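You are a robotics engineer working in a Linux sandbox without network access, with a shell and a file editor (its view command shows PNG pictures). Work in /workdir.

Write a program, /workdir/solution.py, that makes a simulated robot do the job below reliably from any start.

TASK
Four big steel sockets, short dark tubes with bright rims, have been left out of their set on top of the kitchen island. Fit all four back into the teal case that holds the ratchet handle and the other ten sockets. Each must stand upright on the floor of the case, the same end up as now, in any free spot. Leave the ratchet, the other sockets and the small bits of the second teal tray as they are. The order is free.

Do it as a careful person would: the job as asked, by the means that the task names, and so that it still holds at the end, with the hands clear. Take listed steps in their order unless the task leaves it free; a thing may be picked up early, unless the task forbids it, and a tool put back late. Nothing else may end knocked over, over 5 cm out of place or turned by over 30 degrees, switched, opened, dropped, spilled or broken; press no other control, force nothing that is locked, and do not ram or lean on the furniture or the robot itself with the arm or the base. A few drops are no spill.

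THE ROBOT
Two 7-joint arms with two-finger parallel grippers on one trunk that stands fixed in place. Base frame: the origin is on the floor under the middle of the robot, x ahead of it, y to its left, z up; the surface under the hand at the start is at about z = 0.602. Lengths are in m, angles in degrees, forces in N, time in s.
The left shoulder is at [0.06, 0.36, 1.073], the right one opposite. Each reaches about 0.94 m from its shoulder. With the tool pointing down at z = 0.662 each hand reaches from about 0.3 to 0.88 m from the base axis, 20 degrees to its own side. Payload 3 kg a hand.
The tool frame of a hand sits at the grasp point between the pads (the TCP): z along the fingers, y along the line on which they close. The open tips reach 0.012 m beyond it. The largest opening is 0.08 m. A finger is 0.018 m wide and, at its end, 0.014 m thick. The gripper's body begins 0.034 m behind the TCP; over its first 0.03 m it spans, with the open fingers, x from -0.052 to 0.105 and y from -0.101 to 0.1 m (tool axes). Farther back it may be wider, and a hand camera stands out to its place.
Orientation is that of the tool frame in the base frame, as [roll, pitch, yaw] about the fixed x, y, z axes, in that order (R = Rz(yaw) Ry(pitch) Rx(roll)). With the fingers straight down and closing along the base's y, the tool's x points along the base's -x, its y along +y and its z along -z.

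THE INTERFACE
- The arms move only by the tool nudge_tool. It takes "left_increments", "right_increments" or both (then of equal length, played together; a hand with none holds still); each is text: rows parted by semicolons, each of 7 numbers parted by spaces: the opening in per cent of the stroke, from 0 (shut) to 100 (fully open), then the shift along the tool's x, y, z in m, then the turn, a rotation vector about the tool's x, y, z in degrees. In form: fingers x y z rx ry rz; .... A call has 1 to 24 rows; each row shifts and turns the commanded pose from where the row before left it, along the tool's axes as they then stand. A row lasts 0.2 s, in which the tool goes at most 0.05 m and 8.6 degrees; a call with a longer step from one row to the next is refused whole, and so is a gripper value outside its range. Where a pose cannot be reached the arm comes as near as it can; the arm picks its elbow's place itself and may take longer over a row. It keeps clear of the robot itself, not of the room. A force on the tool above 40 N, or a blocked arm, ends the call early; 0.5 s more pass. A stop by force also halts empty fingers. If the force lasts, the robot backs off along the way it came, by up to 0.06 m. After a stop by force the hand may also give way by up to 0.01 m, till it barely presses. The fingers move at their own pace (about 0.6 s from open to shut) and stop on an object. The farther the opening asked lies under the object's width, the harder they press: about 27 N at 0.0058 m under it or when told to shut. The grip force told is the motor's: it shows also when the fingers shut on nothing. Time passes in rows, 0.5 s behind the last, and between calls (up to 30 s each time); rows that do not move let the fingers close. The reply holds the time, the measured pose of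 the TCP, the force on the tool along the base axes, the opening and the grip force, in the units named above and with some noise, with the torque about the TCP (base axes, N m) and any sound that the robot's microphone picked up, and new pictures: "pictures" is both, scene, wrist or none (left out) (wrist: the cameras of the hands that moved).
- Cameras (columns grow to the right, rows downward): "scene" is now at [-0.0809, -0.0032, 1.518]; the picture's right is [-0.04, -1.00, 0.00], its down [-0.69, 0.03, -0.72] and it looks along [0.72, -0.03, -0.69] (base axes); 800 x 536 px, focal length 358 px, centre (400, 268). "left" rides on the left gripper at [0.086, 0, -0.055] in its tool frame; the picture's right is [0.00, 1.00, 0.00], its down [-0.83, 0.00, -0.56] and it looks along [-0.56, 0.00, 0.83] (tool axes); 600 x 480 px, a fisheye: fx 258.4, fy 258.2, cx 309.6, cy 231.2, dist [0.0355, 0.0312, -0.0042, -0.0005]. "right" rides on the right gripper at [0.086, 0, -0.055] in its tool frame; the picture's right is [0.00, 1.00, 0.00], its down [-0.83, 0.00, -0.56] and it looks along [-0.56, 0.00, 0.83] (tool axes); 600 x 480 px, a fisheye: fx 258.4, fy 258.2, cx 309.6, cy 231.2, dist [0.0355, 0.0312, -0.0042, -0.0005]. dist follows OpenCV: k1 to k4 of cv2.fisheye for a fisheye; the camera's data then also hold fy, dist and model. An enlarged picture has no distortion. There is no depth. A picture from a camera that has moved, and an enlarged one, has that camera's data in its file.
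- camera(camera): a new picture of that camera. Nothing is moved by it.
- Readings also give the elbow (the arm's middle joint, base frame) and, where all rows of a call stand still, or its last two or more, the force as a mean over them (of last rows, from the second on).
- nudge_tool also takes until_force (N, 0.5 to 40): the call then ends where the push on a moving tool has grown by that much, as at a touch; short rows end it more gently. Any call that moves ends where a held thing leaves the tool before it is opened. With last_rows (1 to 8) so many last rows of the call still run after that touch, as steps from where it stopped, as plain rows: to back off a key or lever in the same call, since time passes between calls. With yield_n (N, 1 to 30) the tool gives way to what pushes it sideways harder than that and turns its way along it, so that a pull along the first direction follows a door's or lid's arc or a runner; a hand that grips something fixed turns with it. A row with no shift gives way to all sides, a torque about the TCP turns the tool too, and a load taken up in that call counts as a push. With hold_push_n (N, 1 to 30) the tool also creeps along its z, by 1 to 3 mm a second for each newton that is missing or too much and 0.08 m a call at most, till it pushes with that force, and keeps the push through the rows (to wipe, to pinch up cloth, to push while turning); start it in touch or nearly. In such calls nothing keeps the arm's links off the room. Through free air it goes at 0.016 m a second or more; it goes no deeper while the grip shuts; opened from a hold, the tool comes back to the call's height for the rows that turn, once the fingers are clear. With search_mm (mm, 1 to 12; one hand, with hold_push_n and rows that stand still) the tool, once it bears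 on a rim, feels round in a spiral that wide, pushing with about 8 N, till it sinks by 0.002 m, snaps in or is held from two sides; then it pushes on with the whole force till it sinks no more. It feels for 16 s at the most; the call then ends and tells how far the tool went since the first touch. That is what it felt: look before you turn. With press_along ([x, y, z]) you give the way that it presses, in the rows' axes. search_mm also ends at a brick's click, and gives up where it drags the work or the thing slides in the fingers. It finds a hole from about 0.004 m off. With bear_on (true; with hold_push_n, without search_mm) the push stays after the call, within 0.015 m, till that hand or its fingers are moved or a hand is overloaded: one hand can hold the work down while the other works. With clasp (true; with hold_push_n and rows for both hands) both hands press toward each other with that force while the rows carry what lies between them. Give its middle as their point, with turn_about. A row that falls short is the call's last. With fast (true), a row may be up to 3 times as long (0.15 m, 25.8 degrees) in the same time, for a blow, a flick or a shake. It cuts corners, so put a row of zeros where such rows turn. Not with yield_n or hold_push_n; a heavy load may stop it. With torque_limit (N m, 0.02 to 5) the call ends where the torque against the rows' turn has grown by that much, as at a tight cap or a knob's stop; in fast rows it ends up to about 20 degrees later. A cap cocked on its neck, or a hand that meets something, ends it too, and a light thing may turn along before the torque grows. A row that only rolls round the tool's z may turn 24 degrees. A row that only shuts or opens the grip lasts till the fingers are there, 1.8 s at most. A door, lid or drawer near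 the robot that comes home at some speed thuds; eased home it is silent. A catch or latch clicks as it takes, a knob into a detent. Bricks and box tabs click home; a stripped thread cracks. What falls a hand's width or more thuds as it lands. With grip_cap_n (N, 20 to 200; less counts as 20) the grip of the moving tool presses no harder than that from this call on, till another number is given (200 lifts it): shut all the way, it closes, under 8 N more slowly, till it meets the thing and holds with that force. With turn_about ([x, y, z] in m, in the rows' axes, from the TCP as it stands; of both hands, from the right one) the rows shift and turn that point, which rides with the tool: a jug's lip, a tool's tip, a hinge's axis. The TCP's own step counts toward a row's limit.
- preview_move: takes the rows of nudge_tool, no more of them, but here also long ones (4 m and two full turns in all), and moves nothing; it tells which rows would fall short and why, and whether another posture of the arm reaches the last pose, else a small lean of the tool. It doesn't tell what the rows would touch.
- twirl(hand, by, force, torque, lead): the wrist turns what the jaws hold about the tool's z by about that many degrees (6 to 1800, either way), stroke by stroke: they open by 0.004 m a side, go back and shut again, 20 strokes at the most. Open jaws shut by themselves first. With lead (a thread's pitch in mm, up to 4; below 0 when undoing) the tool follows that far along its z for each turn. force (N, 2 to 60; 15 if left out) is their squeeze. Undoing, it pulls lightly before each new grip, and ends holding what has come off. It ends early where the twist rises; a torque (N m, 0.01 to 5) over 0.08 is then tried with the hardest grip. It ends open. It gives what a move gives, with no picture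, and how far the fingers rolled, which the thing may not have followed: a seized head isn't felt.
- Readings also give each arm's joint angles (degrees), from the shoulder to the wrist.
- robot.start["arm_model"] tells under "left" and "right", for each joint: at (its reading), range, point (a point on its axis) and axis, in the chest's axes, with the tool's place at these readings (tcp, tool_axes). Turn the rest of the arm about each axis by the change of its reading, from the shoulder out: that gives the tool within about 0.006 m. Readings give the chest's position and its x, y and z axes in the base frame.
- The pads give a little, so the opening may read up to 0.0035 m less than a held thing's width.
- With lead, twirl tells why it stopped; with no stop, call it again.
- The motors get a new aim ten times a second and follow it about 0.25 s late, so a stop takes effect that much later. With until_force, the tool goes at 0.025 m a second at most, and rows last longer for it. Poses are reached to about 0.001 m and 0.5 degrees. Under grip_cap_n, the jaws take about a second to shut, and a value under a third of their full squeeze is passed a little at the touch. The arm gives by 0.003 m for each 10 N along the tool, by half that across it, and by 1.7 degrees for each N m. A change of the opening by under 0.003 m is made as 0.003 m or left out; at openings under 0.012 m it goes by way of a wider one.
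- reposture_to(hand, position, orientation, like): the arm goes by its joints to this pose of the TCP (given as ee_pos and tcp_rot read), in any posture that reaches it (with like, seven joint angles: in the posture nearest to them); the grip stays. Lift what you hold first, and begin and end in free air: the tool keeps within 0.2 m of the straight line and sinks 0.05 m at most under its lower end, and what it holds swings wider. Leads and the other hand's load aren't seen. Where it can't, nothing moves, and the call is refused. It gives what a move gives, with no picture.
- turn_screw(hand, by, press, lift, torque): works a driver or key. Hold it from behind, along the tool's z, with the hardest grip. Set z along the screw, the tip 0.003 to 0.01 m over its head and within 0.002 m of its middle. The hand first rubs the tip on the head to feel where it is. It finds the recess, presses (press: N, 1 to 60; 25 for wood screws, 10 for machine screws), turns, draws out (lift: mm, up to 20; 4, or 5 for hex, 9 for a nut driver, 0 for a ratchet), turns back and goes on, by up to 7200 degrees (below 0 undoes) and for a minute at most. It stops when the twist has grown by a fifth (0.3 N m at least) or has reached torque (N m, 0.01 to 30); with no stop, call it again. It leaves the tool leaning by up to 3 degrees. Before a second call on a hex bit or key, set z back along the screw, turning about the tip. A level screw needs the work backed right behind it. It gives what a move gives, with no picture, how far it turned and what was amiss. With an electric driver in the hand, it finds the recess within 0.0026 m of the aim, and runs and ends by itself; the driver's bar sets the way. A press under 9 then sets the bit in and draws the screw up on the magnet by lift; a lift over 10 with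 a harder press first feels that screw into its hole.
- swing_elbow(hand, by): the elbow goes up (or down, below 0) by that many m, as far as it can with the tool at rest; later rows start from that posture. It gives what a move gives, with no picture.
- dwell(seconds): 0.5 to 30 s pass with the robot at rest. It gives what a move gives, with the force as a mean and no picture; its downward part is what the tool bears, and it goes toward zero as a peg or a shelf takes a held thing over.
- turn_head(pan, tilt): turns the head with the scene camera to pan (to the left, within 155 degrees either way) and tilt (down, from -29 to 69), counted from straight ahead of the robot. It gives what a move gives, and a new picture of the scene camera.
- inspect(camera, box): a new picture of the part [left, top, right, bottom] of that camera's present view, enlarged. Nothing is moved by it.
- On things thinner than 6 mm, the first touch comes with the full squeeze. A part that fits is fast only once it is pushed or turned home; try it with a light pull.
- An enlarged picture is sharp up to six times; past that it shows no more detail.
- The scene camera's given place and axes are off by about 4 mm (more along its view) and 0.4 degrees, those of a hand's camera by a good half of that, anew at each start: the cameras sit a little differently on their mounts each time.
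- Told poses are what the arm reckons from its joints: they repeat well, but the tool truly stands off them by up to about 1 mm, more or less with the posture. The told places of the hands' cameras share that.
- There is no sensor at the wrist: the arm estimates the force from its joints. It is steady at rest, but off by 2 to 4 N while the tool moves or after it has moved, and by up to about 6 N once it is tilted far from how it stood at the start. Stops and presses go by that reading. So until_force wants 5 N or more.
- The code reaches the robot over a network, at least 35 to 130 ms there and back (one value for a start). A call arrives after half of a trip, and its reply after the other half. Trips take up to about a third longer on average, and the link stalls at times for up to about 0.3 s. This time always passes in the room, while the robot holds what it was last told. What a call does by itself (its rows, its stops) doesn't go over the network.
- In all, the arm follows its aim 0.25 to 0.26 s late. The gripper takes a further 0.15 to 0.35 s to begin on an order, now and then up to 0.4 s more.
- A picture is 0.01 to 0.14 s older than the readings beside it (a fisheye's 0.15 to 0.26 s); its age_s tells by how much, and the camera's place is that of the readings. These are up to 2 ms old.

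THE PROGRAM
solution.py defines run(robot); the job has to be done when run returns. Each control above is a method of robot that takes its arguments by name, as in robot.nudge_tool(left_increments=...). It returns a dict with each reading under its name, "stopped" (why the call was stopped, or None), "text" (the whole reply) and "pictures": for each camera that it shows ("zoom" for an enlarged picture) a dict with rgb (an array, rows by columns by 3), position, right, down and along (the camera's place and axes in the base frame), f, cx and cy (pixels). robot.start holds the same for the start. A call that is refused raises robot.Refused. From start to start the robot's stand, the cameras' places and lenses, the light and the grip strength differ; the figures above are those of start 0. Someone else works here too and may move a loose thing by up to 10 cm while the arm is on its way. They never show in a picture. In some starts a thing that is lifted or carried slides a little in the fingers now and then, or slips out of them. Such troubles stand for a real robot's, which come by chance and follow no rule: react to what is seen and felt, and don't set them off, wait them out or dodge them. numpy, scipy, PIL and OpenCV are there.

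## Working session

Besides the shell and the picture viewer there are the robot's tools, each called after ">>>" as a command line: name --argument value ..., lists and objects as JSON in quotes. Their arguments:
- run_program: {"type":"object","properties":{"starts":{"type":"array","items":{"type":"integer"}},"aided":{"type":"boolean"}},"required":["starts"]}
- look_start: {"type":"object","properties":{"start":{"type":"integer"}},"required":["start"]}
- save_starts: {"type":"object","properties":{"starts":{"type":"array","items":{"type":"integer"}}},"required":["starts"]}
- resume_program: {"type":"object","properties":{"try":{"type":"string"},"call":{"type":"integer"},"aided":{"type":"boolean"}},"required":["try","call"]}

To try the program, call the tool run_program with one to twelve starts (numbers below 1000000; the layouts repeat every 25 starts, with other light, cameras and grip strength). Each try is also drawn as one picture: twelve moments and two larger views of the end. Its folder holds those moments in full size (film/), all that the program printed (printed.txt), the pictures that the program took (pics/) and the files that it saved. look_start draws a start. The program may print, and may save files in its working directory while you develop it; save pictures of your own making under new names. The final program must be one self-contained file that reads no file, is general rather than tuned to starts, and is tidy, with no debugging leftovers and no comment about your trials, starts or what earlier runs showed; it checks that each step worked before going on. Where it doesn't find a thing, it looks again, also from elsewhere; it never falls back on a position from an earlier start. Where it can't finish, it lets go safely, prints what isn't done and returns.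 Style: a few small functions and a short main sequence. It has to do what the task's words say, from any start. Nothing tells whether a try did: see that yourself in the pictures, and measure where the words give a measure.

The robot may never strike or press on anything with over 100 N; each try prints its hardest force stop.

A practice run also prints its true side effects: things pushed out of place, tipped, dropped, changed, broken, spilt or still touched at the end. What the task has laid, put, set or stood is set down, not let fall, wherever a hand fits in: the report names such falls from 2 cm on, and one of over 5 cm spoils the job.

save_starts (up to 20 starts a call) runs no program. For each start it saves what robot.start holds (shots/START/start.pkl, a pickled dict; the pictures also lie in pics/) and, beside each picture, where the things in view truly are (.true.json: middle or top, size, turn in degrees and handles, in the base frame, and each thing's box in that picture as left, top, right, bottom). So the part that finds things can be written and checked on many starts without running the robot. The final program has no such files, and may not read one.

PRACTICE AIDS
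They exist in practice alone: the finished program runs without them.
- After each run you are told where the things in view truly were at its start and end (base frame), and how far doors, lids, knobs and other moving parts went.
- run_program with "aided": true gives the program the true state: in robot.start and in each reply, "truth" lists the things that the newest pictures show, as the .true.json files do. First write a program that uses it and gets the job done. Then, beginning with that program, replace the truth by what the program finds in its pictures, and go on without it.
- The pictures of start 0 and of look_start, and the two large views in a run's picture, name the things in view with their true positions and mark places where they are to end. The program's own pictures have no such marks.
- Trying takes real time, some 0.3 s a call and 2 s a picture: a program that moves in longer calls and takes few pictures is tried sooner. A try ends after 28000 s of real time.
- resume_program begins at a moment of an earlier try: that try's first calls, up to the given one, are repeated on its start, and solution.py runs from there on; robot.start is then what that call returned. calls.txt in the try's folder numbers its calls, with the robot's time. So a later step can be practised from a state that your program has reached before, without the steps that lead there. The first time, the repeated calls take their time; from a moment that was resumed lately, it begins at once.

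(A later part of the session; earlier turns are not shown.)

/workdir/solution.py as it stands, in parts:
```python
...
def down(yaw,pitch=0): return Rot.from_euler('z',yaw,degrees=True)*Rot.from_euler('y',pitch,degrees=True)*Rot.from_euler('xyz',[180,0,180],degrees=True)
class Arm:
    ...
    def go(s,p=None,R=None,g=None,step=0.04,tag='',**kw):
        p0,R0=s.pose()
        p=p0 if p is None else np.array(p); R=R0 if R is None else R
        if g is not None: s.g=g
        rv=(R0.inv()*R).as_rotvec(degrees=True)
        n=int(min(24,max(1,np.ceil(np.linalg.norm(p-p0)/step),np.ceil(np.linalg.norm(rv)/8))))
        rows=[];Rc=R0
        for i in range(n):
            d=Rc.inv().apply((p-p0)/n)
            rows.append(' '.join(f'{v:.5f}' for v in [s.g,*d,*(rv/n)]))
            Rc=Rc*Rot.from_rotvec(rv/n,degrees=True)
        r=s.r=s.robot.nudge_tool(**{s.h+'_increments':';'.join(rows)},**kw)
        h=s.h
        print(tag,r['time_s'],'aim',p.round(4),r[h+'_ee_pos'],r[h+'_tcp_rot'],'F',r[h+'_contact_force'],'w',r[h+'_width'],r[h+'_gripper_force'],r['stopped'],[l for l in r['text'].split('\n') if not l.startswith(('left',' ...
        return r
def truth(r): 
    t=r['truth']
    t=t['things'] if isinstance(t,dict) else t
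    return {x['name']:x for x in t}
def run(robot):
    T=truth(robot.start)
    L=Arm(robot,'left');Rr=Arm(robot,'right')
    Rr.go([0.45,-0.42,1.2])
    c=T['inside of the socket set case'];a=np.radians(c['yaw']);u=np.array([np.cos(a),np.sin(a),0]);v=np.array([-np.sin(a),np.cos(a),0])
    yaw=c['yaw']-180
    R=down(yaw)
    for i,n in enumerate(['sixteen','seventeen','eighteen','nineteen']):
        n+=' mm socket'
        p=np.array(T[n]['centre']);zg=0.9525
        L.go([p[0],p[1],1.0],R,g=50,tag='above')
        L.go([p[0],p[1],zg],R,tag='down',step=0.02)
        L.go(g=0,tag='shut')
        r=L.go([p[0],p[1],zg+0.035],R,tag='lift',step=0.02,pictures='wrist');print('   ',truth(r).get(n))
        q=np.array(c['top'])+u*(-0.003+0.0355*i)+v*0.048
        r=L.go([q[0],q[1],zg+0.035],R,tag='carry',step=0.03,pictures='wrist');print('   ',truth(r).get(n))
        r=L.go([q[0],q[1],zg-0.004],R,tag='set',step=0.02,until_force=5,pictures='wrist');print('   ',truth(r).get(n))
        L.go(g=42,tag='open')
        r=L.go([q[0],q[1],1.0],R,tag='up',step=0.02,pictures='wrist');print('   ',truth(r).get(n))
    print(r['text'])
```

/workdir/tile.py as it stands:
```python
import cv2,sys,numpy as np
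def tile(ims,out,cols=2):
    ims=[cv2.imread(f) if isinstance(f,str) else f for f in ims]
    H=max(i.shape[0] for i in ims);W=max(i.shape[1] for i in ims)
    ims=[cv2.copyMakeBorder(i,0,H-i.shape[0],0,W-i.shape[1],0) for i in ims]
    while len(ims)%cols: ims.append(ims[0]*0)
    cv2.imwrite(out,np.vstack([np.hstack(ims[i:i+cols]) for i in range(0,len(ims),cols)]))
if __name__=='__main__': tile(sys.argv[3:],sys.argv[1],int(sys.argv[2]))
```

```bash
cd /workdir; cut -c1-230 runs/004_start0/printed.txt | head -50; ls runs/004_start0/pics
```

```text
 3.4 aim [ 0.45 -0.42  1.2 ] [0.4507, -0.4197, 1.2002] [-180.0, 0.0, -179.9] F [1.0, -1.1, 0.8] w 0.08 0.1 None []
above 6.0 aim [0.4  0.15 1.  ] [0.3997, 0.1498, 1.0002] [180.0, 0.0, 102.0] F [1.1, 1.5, 1.1] w 0.04 0.1 None []
down 7.1 aim [0.4    0.15   0.9525] [0.3998, 0.15, 0.9525] [-179.9, -0.1, 102.0] F [1.8, 1.5, -0.2] w 0.04 0.0 None []
shut 8.3 aim [0.3998 0.15   0.9525] [0.3997, 0.1499, 0.9526] [-179.9, -0.1, 101.9] F [1.4, 1.9, 0.0] w 0.0215 26.1 None []
lift 9.3 aim [0.4    0.15   0.9875] [0.4004, 0.1499, 0.9877] [180.0, 0.1, 102.0] F [1.2, 1.7, -0.4] w 0.0215 27.3 None []
    {'name': 'sixteen mm socket', 'centre': [0.4, 0.15, 0.97], 'size': [0.023, 0.023, 0.026], 'yaw': 90.0, 'tilt': 0, 'foot_top_z': [0.957, 0.983]}
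carry 11.9 aim [ 0.3537 -0.1099  0.9875] [0.3533, -0.1107, 0.9866] [180.0, 0.0, 102.0] F [1.9, 0.7, -0.6] w 0.0215 27.6 None []
    {'name': 'sixteen mm socket', 'centre': [0.353, -0.11, 0.969], 'size': [0.023, 0.023, 0.026], 'yaw': 90.0, 'tilt': 0, 'foot_top_z': [0.956, 0.982]}
set 14.2 aim [ 0.3537 -0.1099  0.9485] [0.3539, -0.1102, 0.9523] [180.0, 0.0, 102.0] F [1.8, 1.7, -0.1] w 0.0215 27.2 stopped in row 2 (left hand): the force on the tool changed by as much as was asked; the commanded pose now lies
    {'name': 'sixteen mm socket', 'centre': [0.354, -0.11, 0.935], 'size': [0.023, 0.023, 0.026], 'yaw': 90.0, 'tilt': 0, 'foot_top_z': [0.922, 0.948]}
open 15.2 aim [ 0.3539 -0.1102  0.9523] [0.3539, -0.1101, 0.9523] [180.0, 0.0, 102.0] F [1.8, 1.7, -0.3] w 0.0335 0.0 None []
up 16.4 aim [ 0.3537 -0.1099  1.    ] [0.3539, -0.1094, 1.0002] [179.9, 0.1, 102.0] F [1.3, 2.5, -0.2] w 0.0335 0.0 None []
    {'name': 'sixteen mm socket', 'centre': [0.354, -0.11, 0.935], 'size': [0.023, 0.023, 0.026], 'yaw': 90.0, 'tilt': 0, 'foot_top_z': [0.922, 0.948]}
above 18.6 aim [0.47 0.17 1.  ] [0.4702, 0.1701, 1.0] [180.0, 0.2, 101.9] F [-0.1, 0.1, -0.6] w 0.0406 0.0 None []
down 19.9 aim [0.47   0.17   0.9525] [0.4701, 0.1696, 0.9523] [179.9, -0.4, 102.0] F [1.2, 1.3, -1.1] w 0.0406 0.1 None []
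shut 21.2 aim [0.4701 0.1696 0.9523] [0.4698, 0.1697, 0.9525] [179.9, -0.5, 102.0] F [1.3, 1.1, -1.1] w 0.0226 27.4 None []
lift 22.2 aim [0.47   0.17   0.9875] [0.4695, 0.1705, 0.9874] [-180.0, 0.0, 102.0] F [1.0, 1.4, -1.4] w 0.0226 26.6 None []
    {'name': 'seventeen mm socket', 'centre': [0.47, 0.171, 0.97], 'size': [0.024, 0.024, 0.026], 'yaw': 90.0, 'tilt': 1, 'foot_top_z': [0.957, 0.983]}
carry 23.7 aim [ 0.3463 -0.0752  0.9875] [0.4258, 0.0825, 0.9878] [-179.9, 0.0, 102.2] F [1.6, 0.9, -0.1] w 0.0 18.6 stopped in row 4 (left hand): the held thing left the tool; the commanded pose is now the measured one ['stopped 
    {'name': 'seventeen mm socket', 'centre': [0.434, 0.1, 0.934], 'size': [0.024, 0.024, 0.026], 'yaw': 166.0, 'tilt': 90, 'foot_top_z': [0.921, 0.947]}
set 30.3 aim [ 0.3463 -0.0752  0.9485] [0.3649, -0.0391, 0.9601] [-179.9, 0.2, 102.2] F [0.5, -0.9, 2.6] w 0.0 18.6 stopped in row 9 (left hand): the force on the tool changed by as much as was asked; the commanded pose now lies o
    {'name': 'seventeen mm socket', 'centre': [0.434, 0.1, 0.934], 'size': [0.024, 0.024, 0.026], 'yaw': 166.0, 'tilt': 90, 'foot_top_z': [0.921, 0.947]}
open 31.5 aim [ 0.3649 -0.0391  0.9601] [0.3647, -0.0395, 0.96] [179.9, 0.4, 102.2] F [-1.0, -0.7, 4.5] w 0.0338 0.0 None []
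up 32.6 aim [ 0.3463 -0.0752  1.    ] [0.3461, -0.0745, 0.9977] [180.0, -0.4, 101.7] F [1.6, 0.6, -0.9] w 0.034 0.0 None []
    {'name': 'seventeen mm socket', 'centre': [0.434, 0.1, 0.934], 'size': [0.024, 0.024, 0.026], 'yaw': 166.0, 'tilt': 90, 'foot_top_z': [0.921, 0.947]}
above 34.2 aim [0.41 0.1  1.  ] [0.4095, 0.1003, 0.9996] [-179.8, 0.2, 102.0] F [-0.3, 0.6, 0.2] w 0.04 0.0 None []
down 35.4 aim [0.41   0.1    0.9525] [0.4113, 0.0993, 0.9575] [179.4, 0.3, 102.1] F [1.2, 2.4, 13.6] w 0.0402 0.6 None []
shut 36.6 aim [0.4113 0.0993 0.9575] [0.4113, 0.0996, 0.9574] [179.4, 0.2, 102.1] F [2.3, 2.1, 11.8] w 0.0236 27.1 None []
lift 37.6 aim [0.41   0.1    0.9875] [0.409, 0.1004, 0.9824] [-179.5, -0.3, 102.1] F [1.2, 1.6, -1.2] w 0.0235 27.2 None []
    {'name': 'eighteen mm socket', 'centre': [0.405, 0.108, 0.961], 'size': [0.025, 0.025, 0.026], 'yaw': 90.0, 'tilt': 10, 'foot_top_z': [0.946, 0.977]}
carry 39.5 aim [ 0.3389 -0.0405  0.9875] [0.3386, -0.0407, 0.9873] [180.0, 0.1, 101.6] F [1.6, 3.1, 0.1] w 0.0232 27.1 None []
    {'name': 'eighteen mm socket', 'centre': [0.336, -0.033, 0.966], 'size': [0.025, 0.025, 0.026], 'yaw': 89.0, 'tilt': 5, 'foot_top_z': [0.951, 0.98]}
set 41.7 aim [ 0.3389 -0.0405  0.9485] [0.3393, -0.0401, 0.9572] [-180.0, 0.1, 102.2] F [0.9, 0.1, 0.2] w 0.0232 27.0 stopped in row 2 (left hand): the force on the tool changed by as much as was asked; the commanded pose now lies
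    {'name': 'eighteen mm socket', 'centre': [0.337, -0.032, 0.936], 'size': [0.025, 0.025, 0.026], 'yaw': 89.0, 'tilt': 2, 'foot_top_z': [0.922, 0.949]}
open 42.7 aim [ 0.3393 -0.0401  0.9572] [0.3393, -0.0402, 0.9573] [-180.0, 0.1, 102.2] F [1.0, 0.0, 0.6] w 0.0341 0.1 None []
up 43.9 aim [ 0.3389 -0.0405  1.    ] [0.3389, -0.041, 1.0005] [-180.0, 0.1, 102.2] F [1.2, 1.1, -0.6] w 0.0341 0.0 None []
    {'name': 'eighteen mm socket', 'centre': [0.337, -0.032, 0.935], 'size': [0.025, 0.025, 0.026], 'yaw': 89.0, 'tilt': 0, 'foot_top_z': [0.922, 0.948]}
above 45.3 aim [0.35 0.1  1.  ] [0.3502, 0.1007, 0.9998] [179.9, -0.2, 102.1] F [1.0, -0.1, 0.2] w 0.0401 0.0 None []
down 46.4 aim [0.35   0.1    0.9525] [0.3504, 0.0996, 0.9528] [-180.0, -0.3, 101.7] F [1.0, 0.7, 0.5] w 0.0401 0.1 None []
shut 47.6 aim [0.3504 0.0996 0.9528] [0.3504, 0.1, 0.9527] [179.9, -0.3, 101.6] F [0.8, 0.7, 0.7] w 0.0244 27.0 None []
lift 48.6 aim [0.35   0.1    0.9875] [0.3503, 0.1002, 0.9874] [-179.9, 0.2, 102.2] F [1.7, 1.3, -2.0] w 0.024 27.1 None []
    {'name': 'nineteen mm socket', 'centre': [0.35, 0.1, 0.967], 'size': [0.026, 0.026, 0.026], 'yaw': 88.0, 'tilt': 0, 'foot_top_z': [0.954, 0.98]}
carry 50.0 aim [ 0.3315 -0.0057  0.9875] [0.3309, -0.0066, 0.9881] [-180.0, 0.0, 101.7] F [1.1, 2.2, -0.3] w 0.024 26.8 None []
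    {'name': 'nineteen mm socket', 'centre': [0.331, -0.007, 0.968], 'size': [0.026, 0.026, 0.026], 'yaw': 88.0, 'tilt': 0, 'foot_top_z': [0.955, 0.981]}
set 52.3 aim [ 0.3315 -0.0057  0.9485] [0.3316, -0.0056, 0.9549] [-180.0, 0.0, 102.3] F [0.5, 1.4, 0.6] w 0.024 27.9 stopped in row 2 (left hand): the force on the tool changed by as much as was asked; the commanded pose now lies 
    {'name': 'nineteen mm socket', 'centre': [0.332, -0.006, 0.935], 'size': [0.026, 0.026, 0.026], 'yaw': 88.0, 'tilt': 0, 'foot_top_z': [0.922, 0.948]}
open 53.3 aim [ 0.3316 -0.0056  0.9549] [0.3316, -0.0056, 0.9549] [-180.0, 0.0, 102.3] F [0.5, 1.3, 0.3] w 0.034 0.1 None []
up 54.5 aim [ 0.3315 -0.0057  1.    ] [0.3315, -0.0049, 0.9995] [180.0, 0.1, 101.8] F [1.2, 1.4, -1.5] w 0.034 0.1 None []
    {'name': 'nineteen mm socket', 'centre': [0.332, -0.006, 0.935], 'size': [0.026, 0.026, 0.026], 'yaw': 88.0, 'tilt': 0, 'foot_top_z': [0.922, 0.948]}
time_s: 54.5
000_left.json
000_left.png
000_right.json
000_right.png
000_scene.json
000_scene.png
006_left.json
006_left.png
007_left.json
007_left.png
009_left.json
009_left.png
011_left.json
011_left.png
016_left.json
016_left.png
017_left.json
017_left.png
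019_left.json
019_left.png
022_left.json
022_left.png
027_left.json
027_left.png
028_left.json
028_left.png
029_left.json
029_left.png
032_left.json
032_left.png
037_left.json
037_left.png
038_left.json
038_left.png
039_left.json
039_left.png
042_left.json
042_left.png
```

View /workdir/runs/004_start0/film.png

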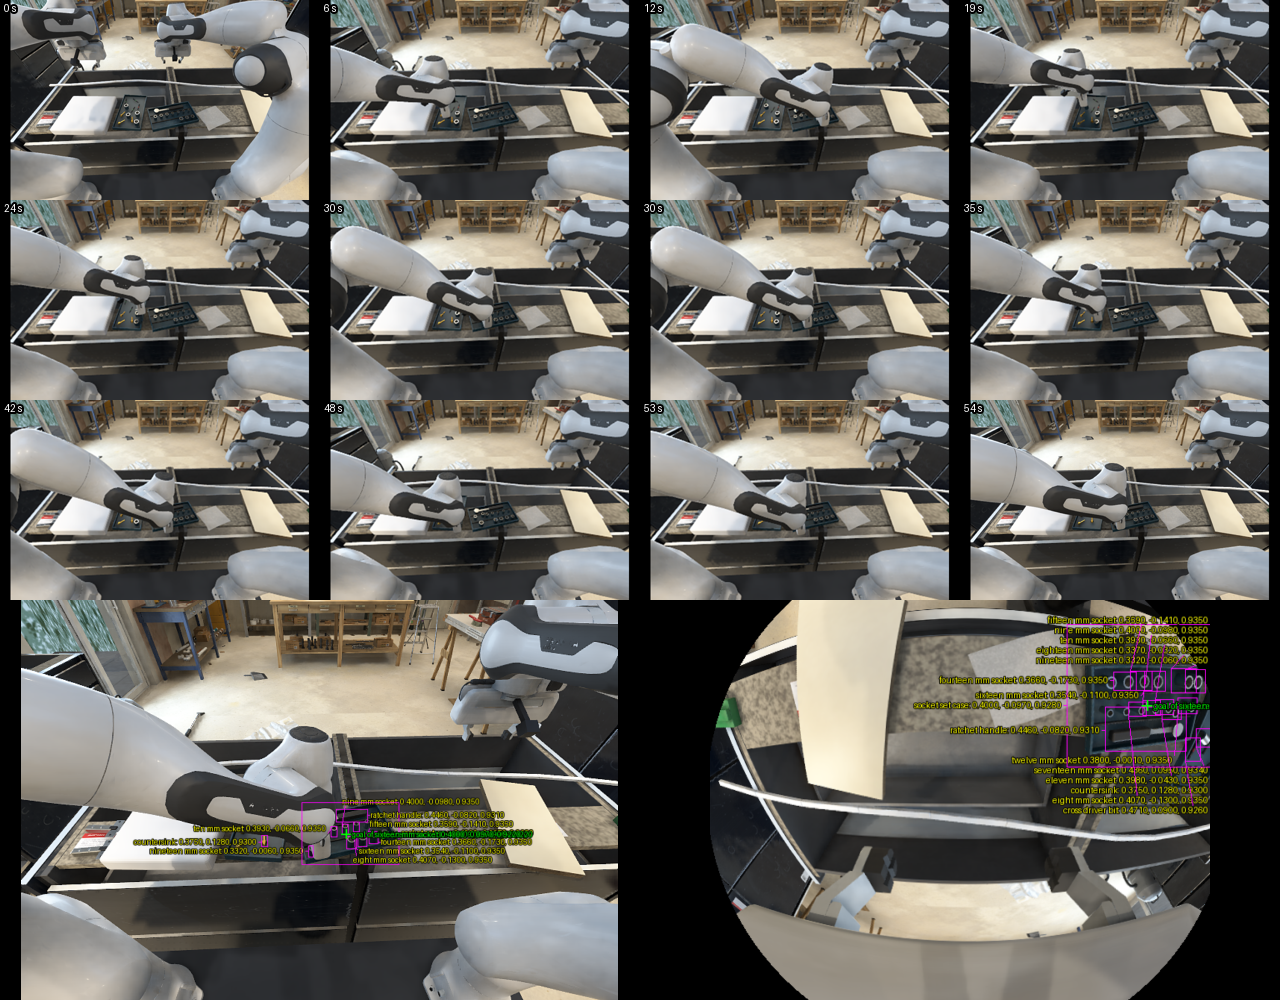

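```bash
cd /workdir; P=runs/004_start0/pics; python3 tile.py b.png 3 $P/006_left.png $P/007_left.png $P/009_left.png $P/011_left.png $P/017_left.png $P/027_left.png $P/038_left.png $P/039_left.png $P/042_left.png
```

```text
(no output)
```

View /workdir/b.png

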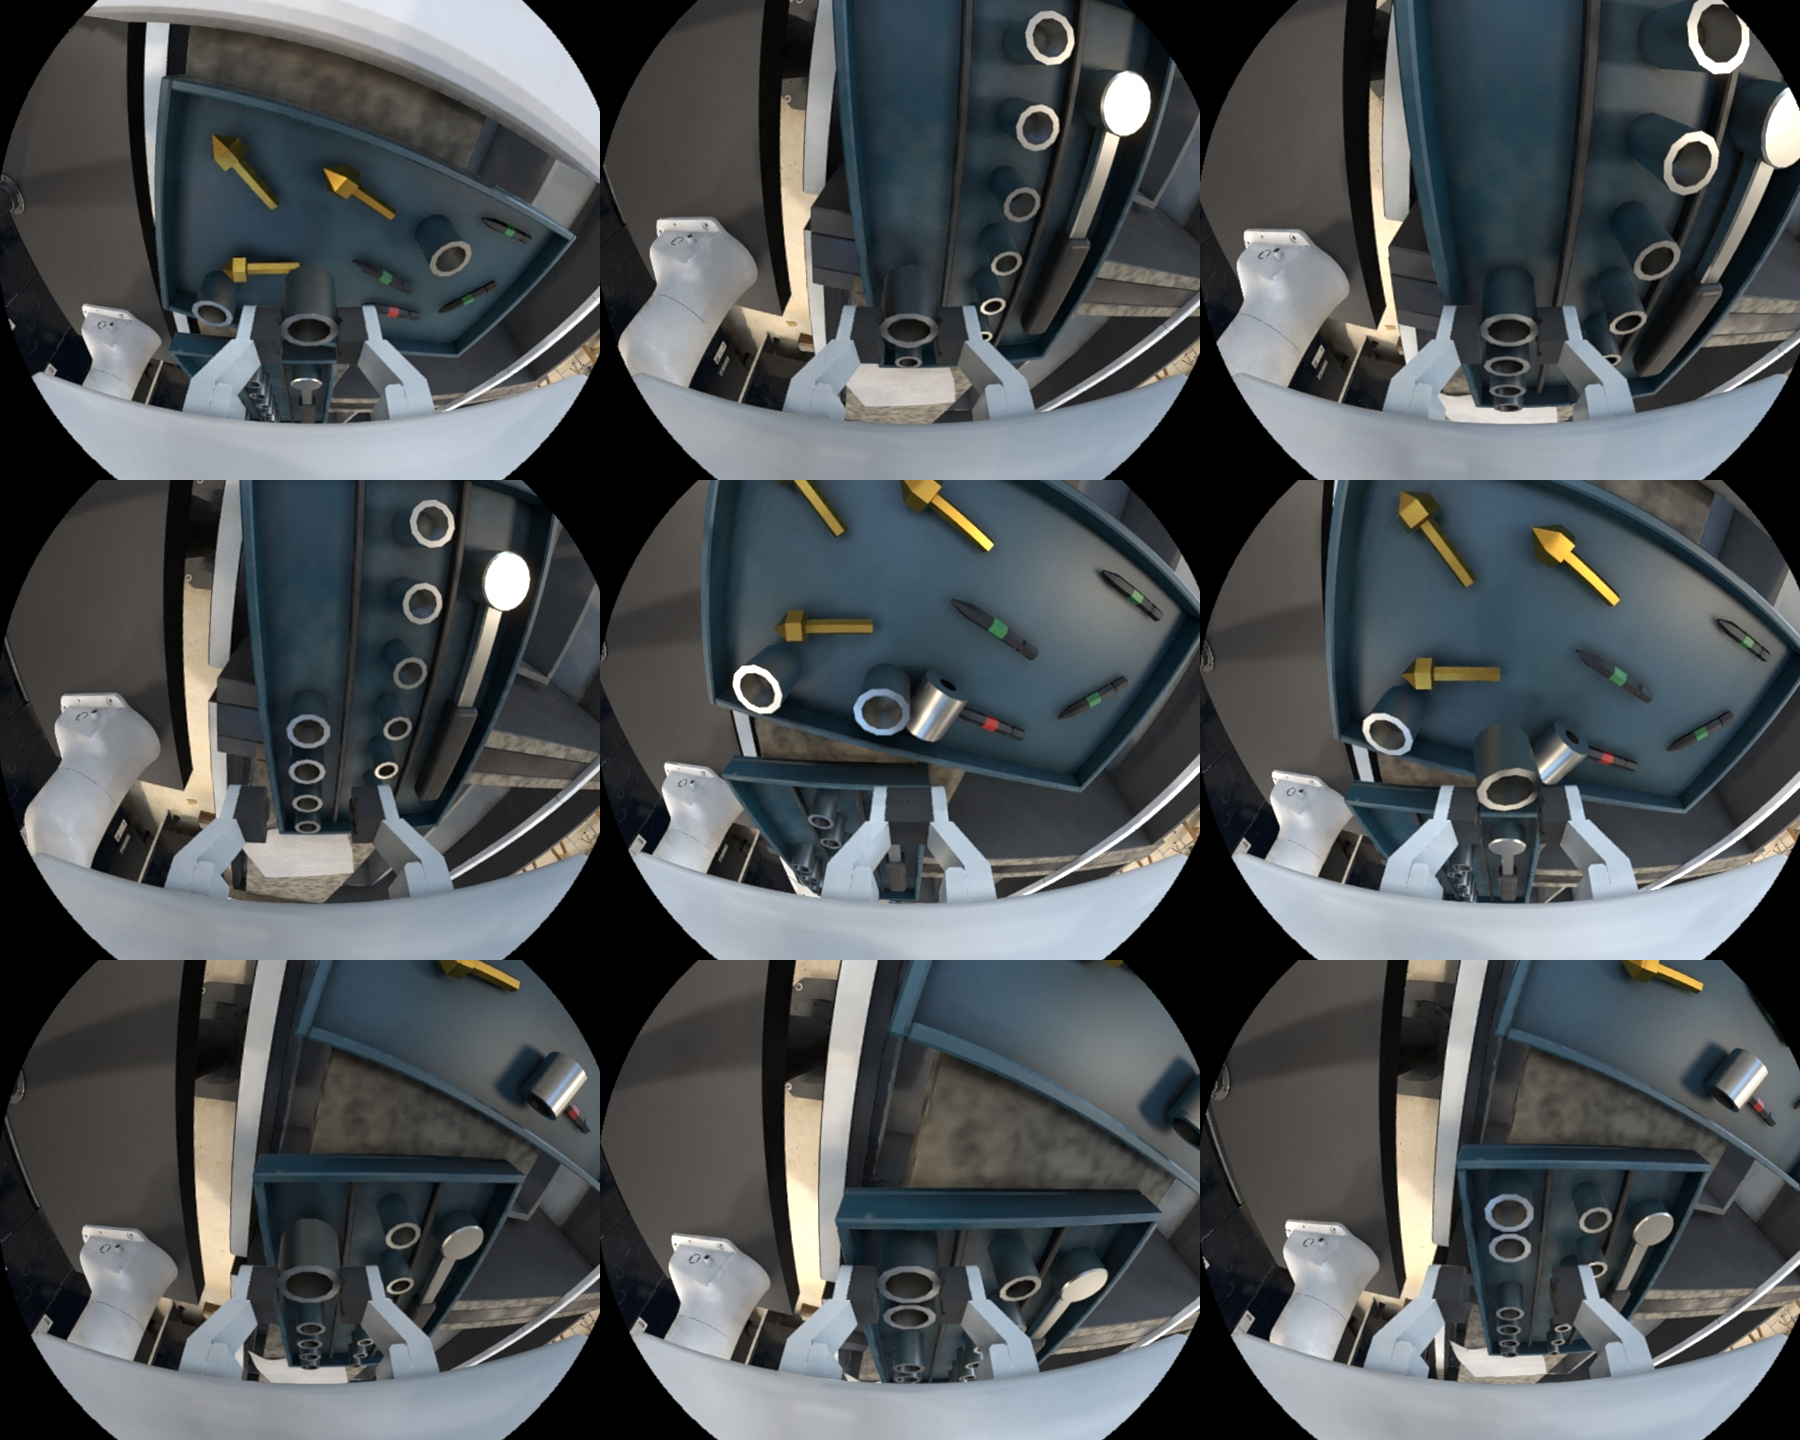

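```bash
cd /workdir; python3 - <<'E'
s=open('solution.py').read()
head=s[:s.index('def run(robot)')]
head=head.replace("        print(tag,","        if tag or r['stopped']: print(tag,")
open('head_aided.py','w').write(head)
open('solution.py','w').write(head+'''
def rel(r,n):
    t=truth(r).get(n)
    if t is None: return None
    return ((np.array(t['centre'])-r['left_ee_pos'])*1000).round(1).tolist(),t['tilt'],t['yaw'],r['left_width'],r['left_gripper_force'],r['time_s']
def run(robot):
    T=truth(robot.start)
    L=Arm(robot,'left');Rr=Arm(robot,'right')
    Rr.go([0.45,-0.42,1.2])
    c=T['inside of the socket set case'];a=np.radians(c['yaw']);u=np.array([np.cos(a),np.sin(a),0]);v=np.array([-np.sin(a),np.cos(a),0])
    R=down(-96)
    for i,n in enumerate(['sixteen','seventeen','eighteen','nineteen']):
        n+=' mm socket'
        p=np.array(T[n]['centre']);zg=0.943
        for k in range(3):
            r=L.go([p[0],p[1],1.0],R,g=44,pictures='wrist')
            t=truth(r).get(n)
            if t is None: print('LOST',n);return
            if np.linalg.norm(np.array(t['centre'])-p)<0.002: break
            print('MOVED',n,p,t);p=np.array(t['centre'])
        L.go([p[0],p[1],zg],R,step=0.02,until_force=8)
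        r=L.go(g=0,pictures='wrist');print(n,'shut',rel(r,n))
        r=L.go([p[0],p[1],zg+0.035],R,step=0.02,pictures='wrist');print('   lift',rel(r,n))
        if r['stopped']: print(truth(r).get(n));continue
        q=np.array(c['top'])+u*(-0.003+0.0355*i)+v*0.048
        r=L.go([q[0],q[1],zg+0.035],R,step=0.03,pictures='wrist');print('   carry',rel(r,n))
        if r['stopped']: print(truth(r).get(n));continue
        r=L.go([p[0],p[1],zg+0.035],R,step=0.03,pictures='wrist');print('   back',rel(r,n))
        if r['stopped']: print(truth(r).get(n));continue
        r=L.go([p[0],p[1],zg-0.004],R,step=0.02,until_force=5);print('   set',r['left_ee_pos'][2])
        L.go(g=42)
        r=L.go([p[0],p[1],1.0],R,step=0.02)
''')
E
```

```text
(no output)
```

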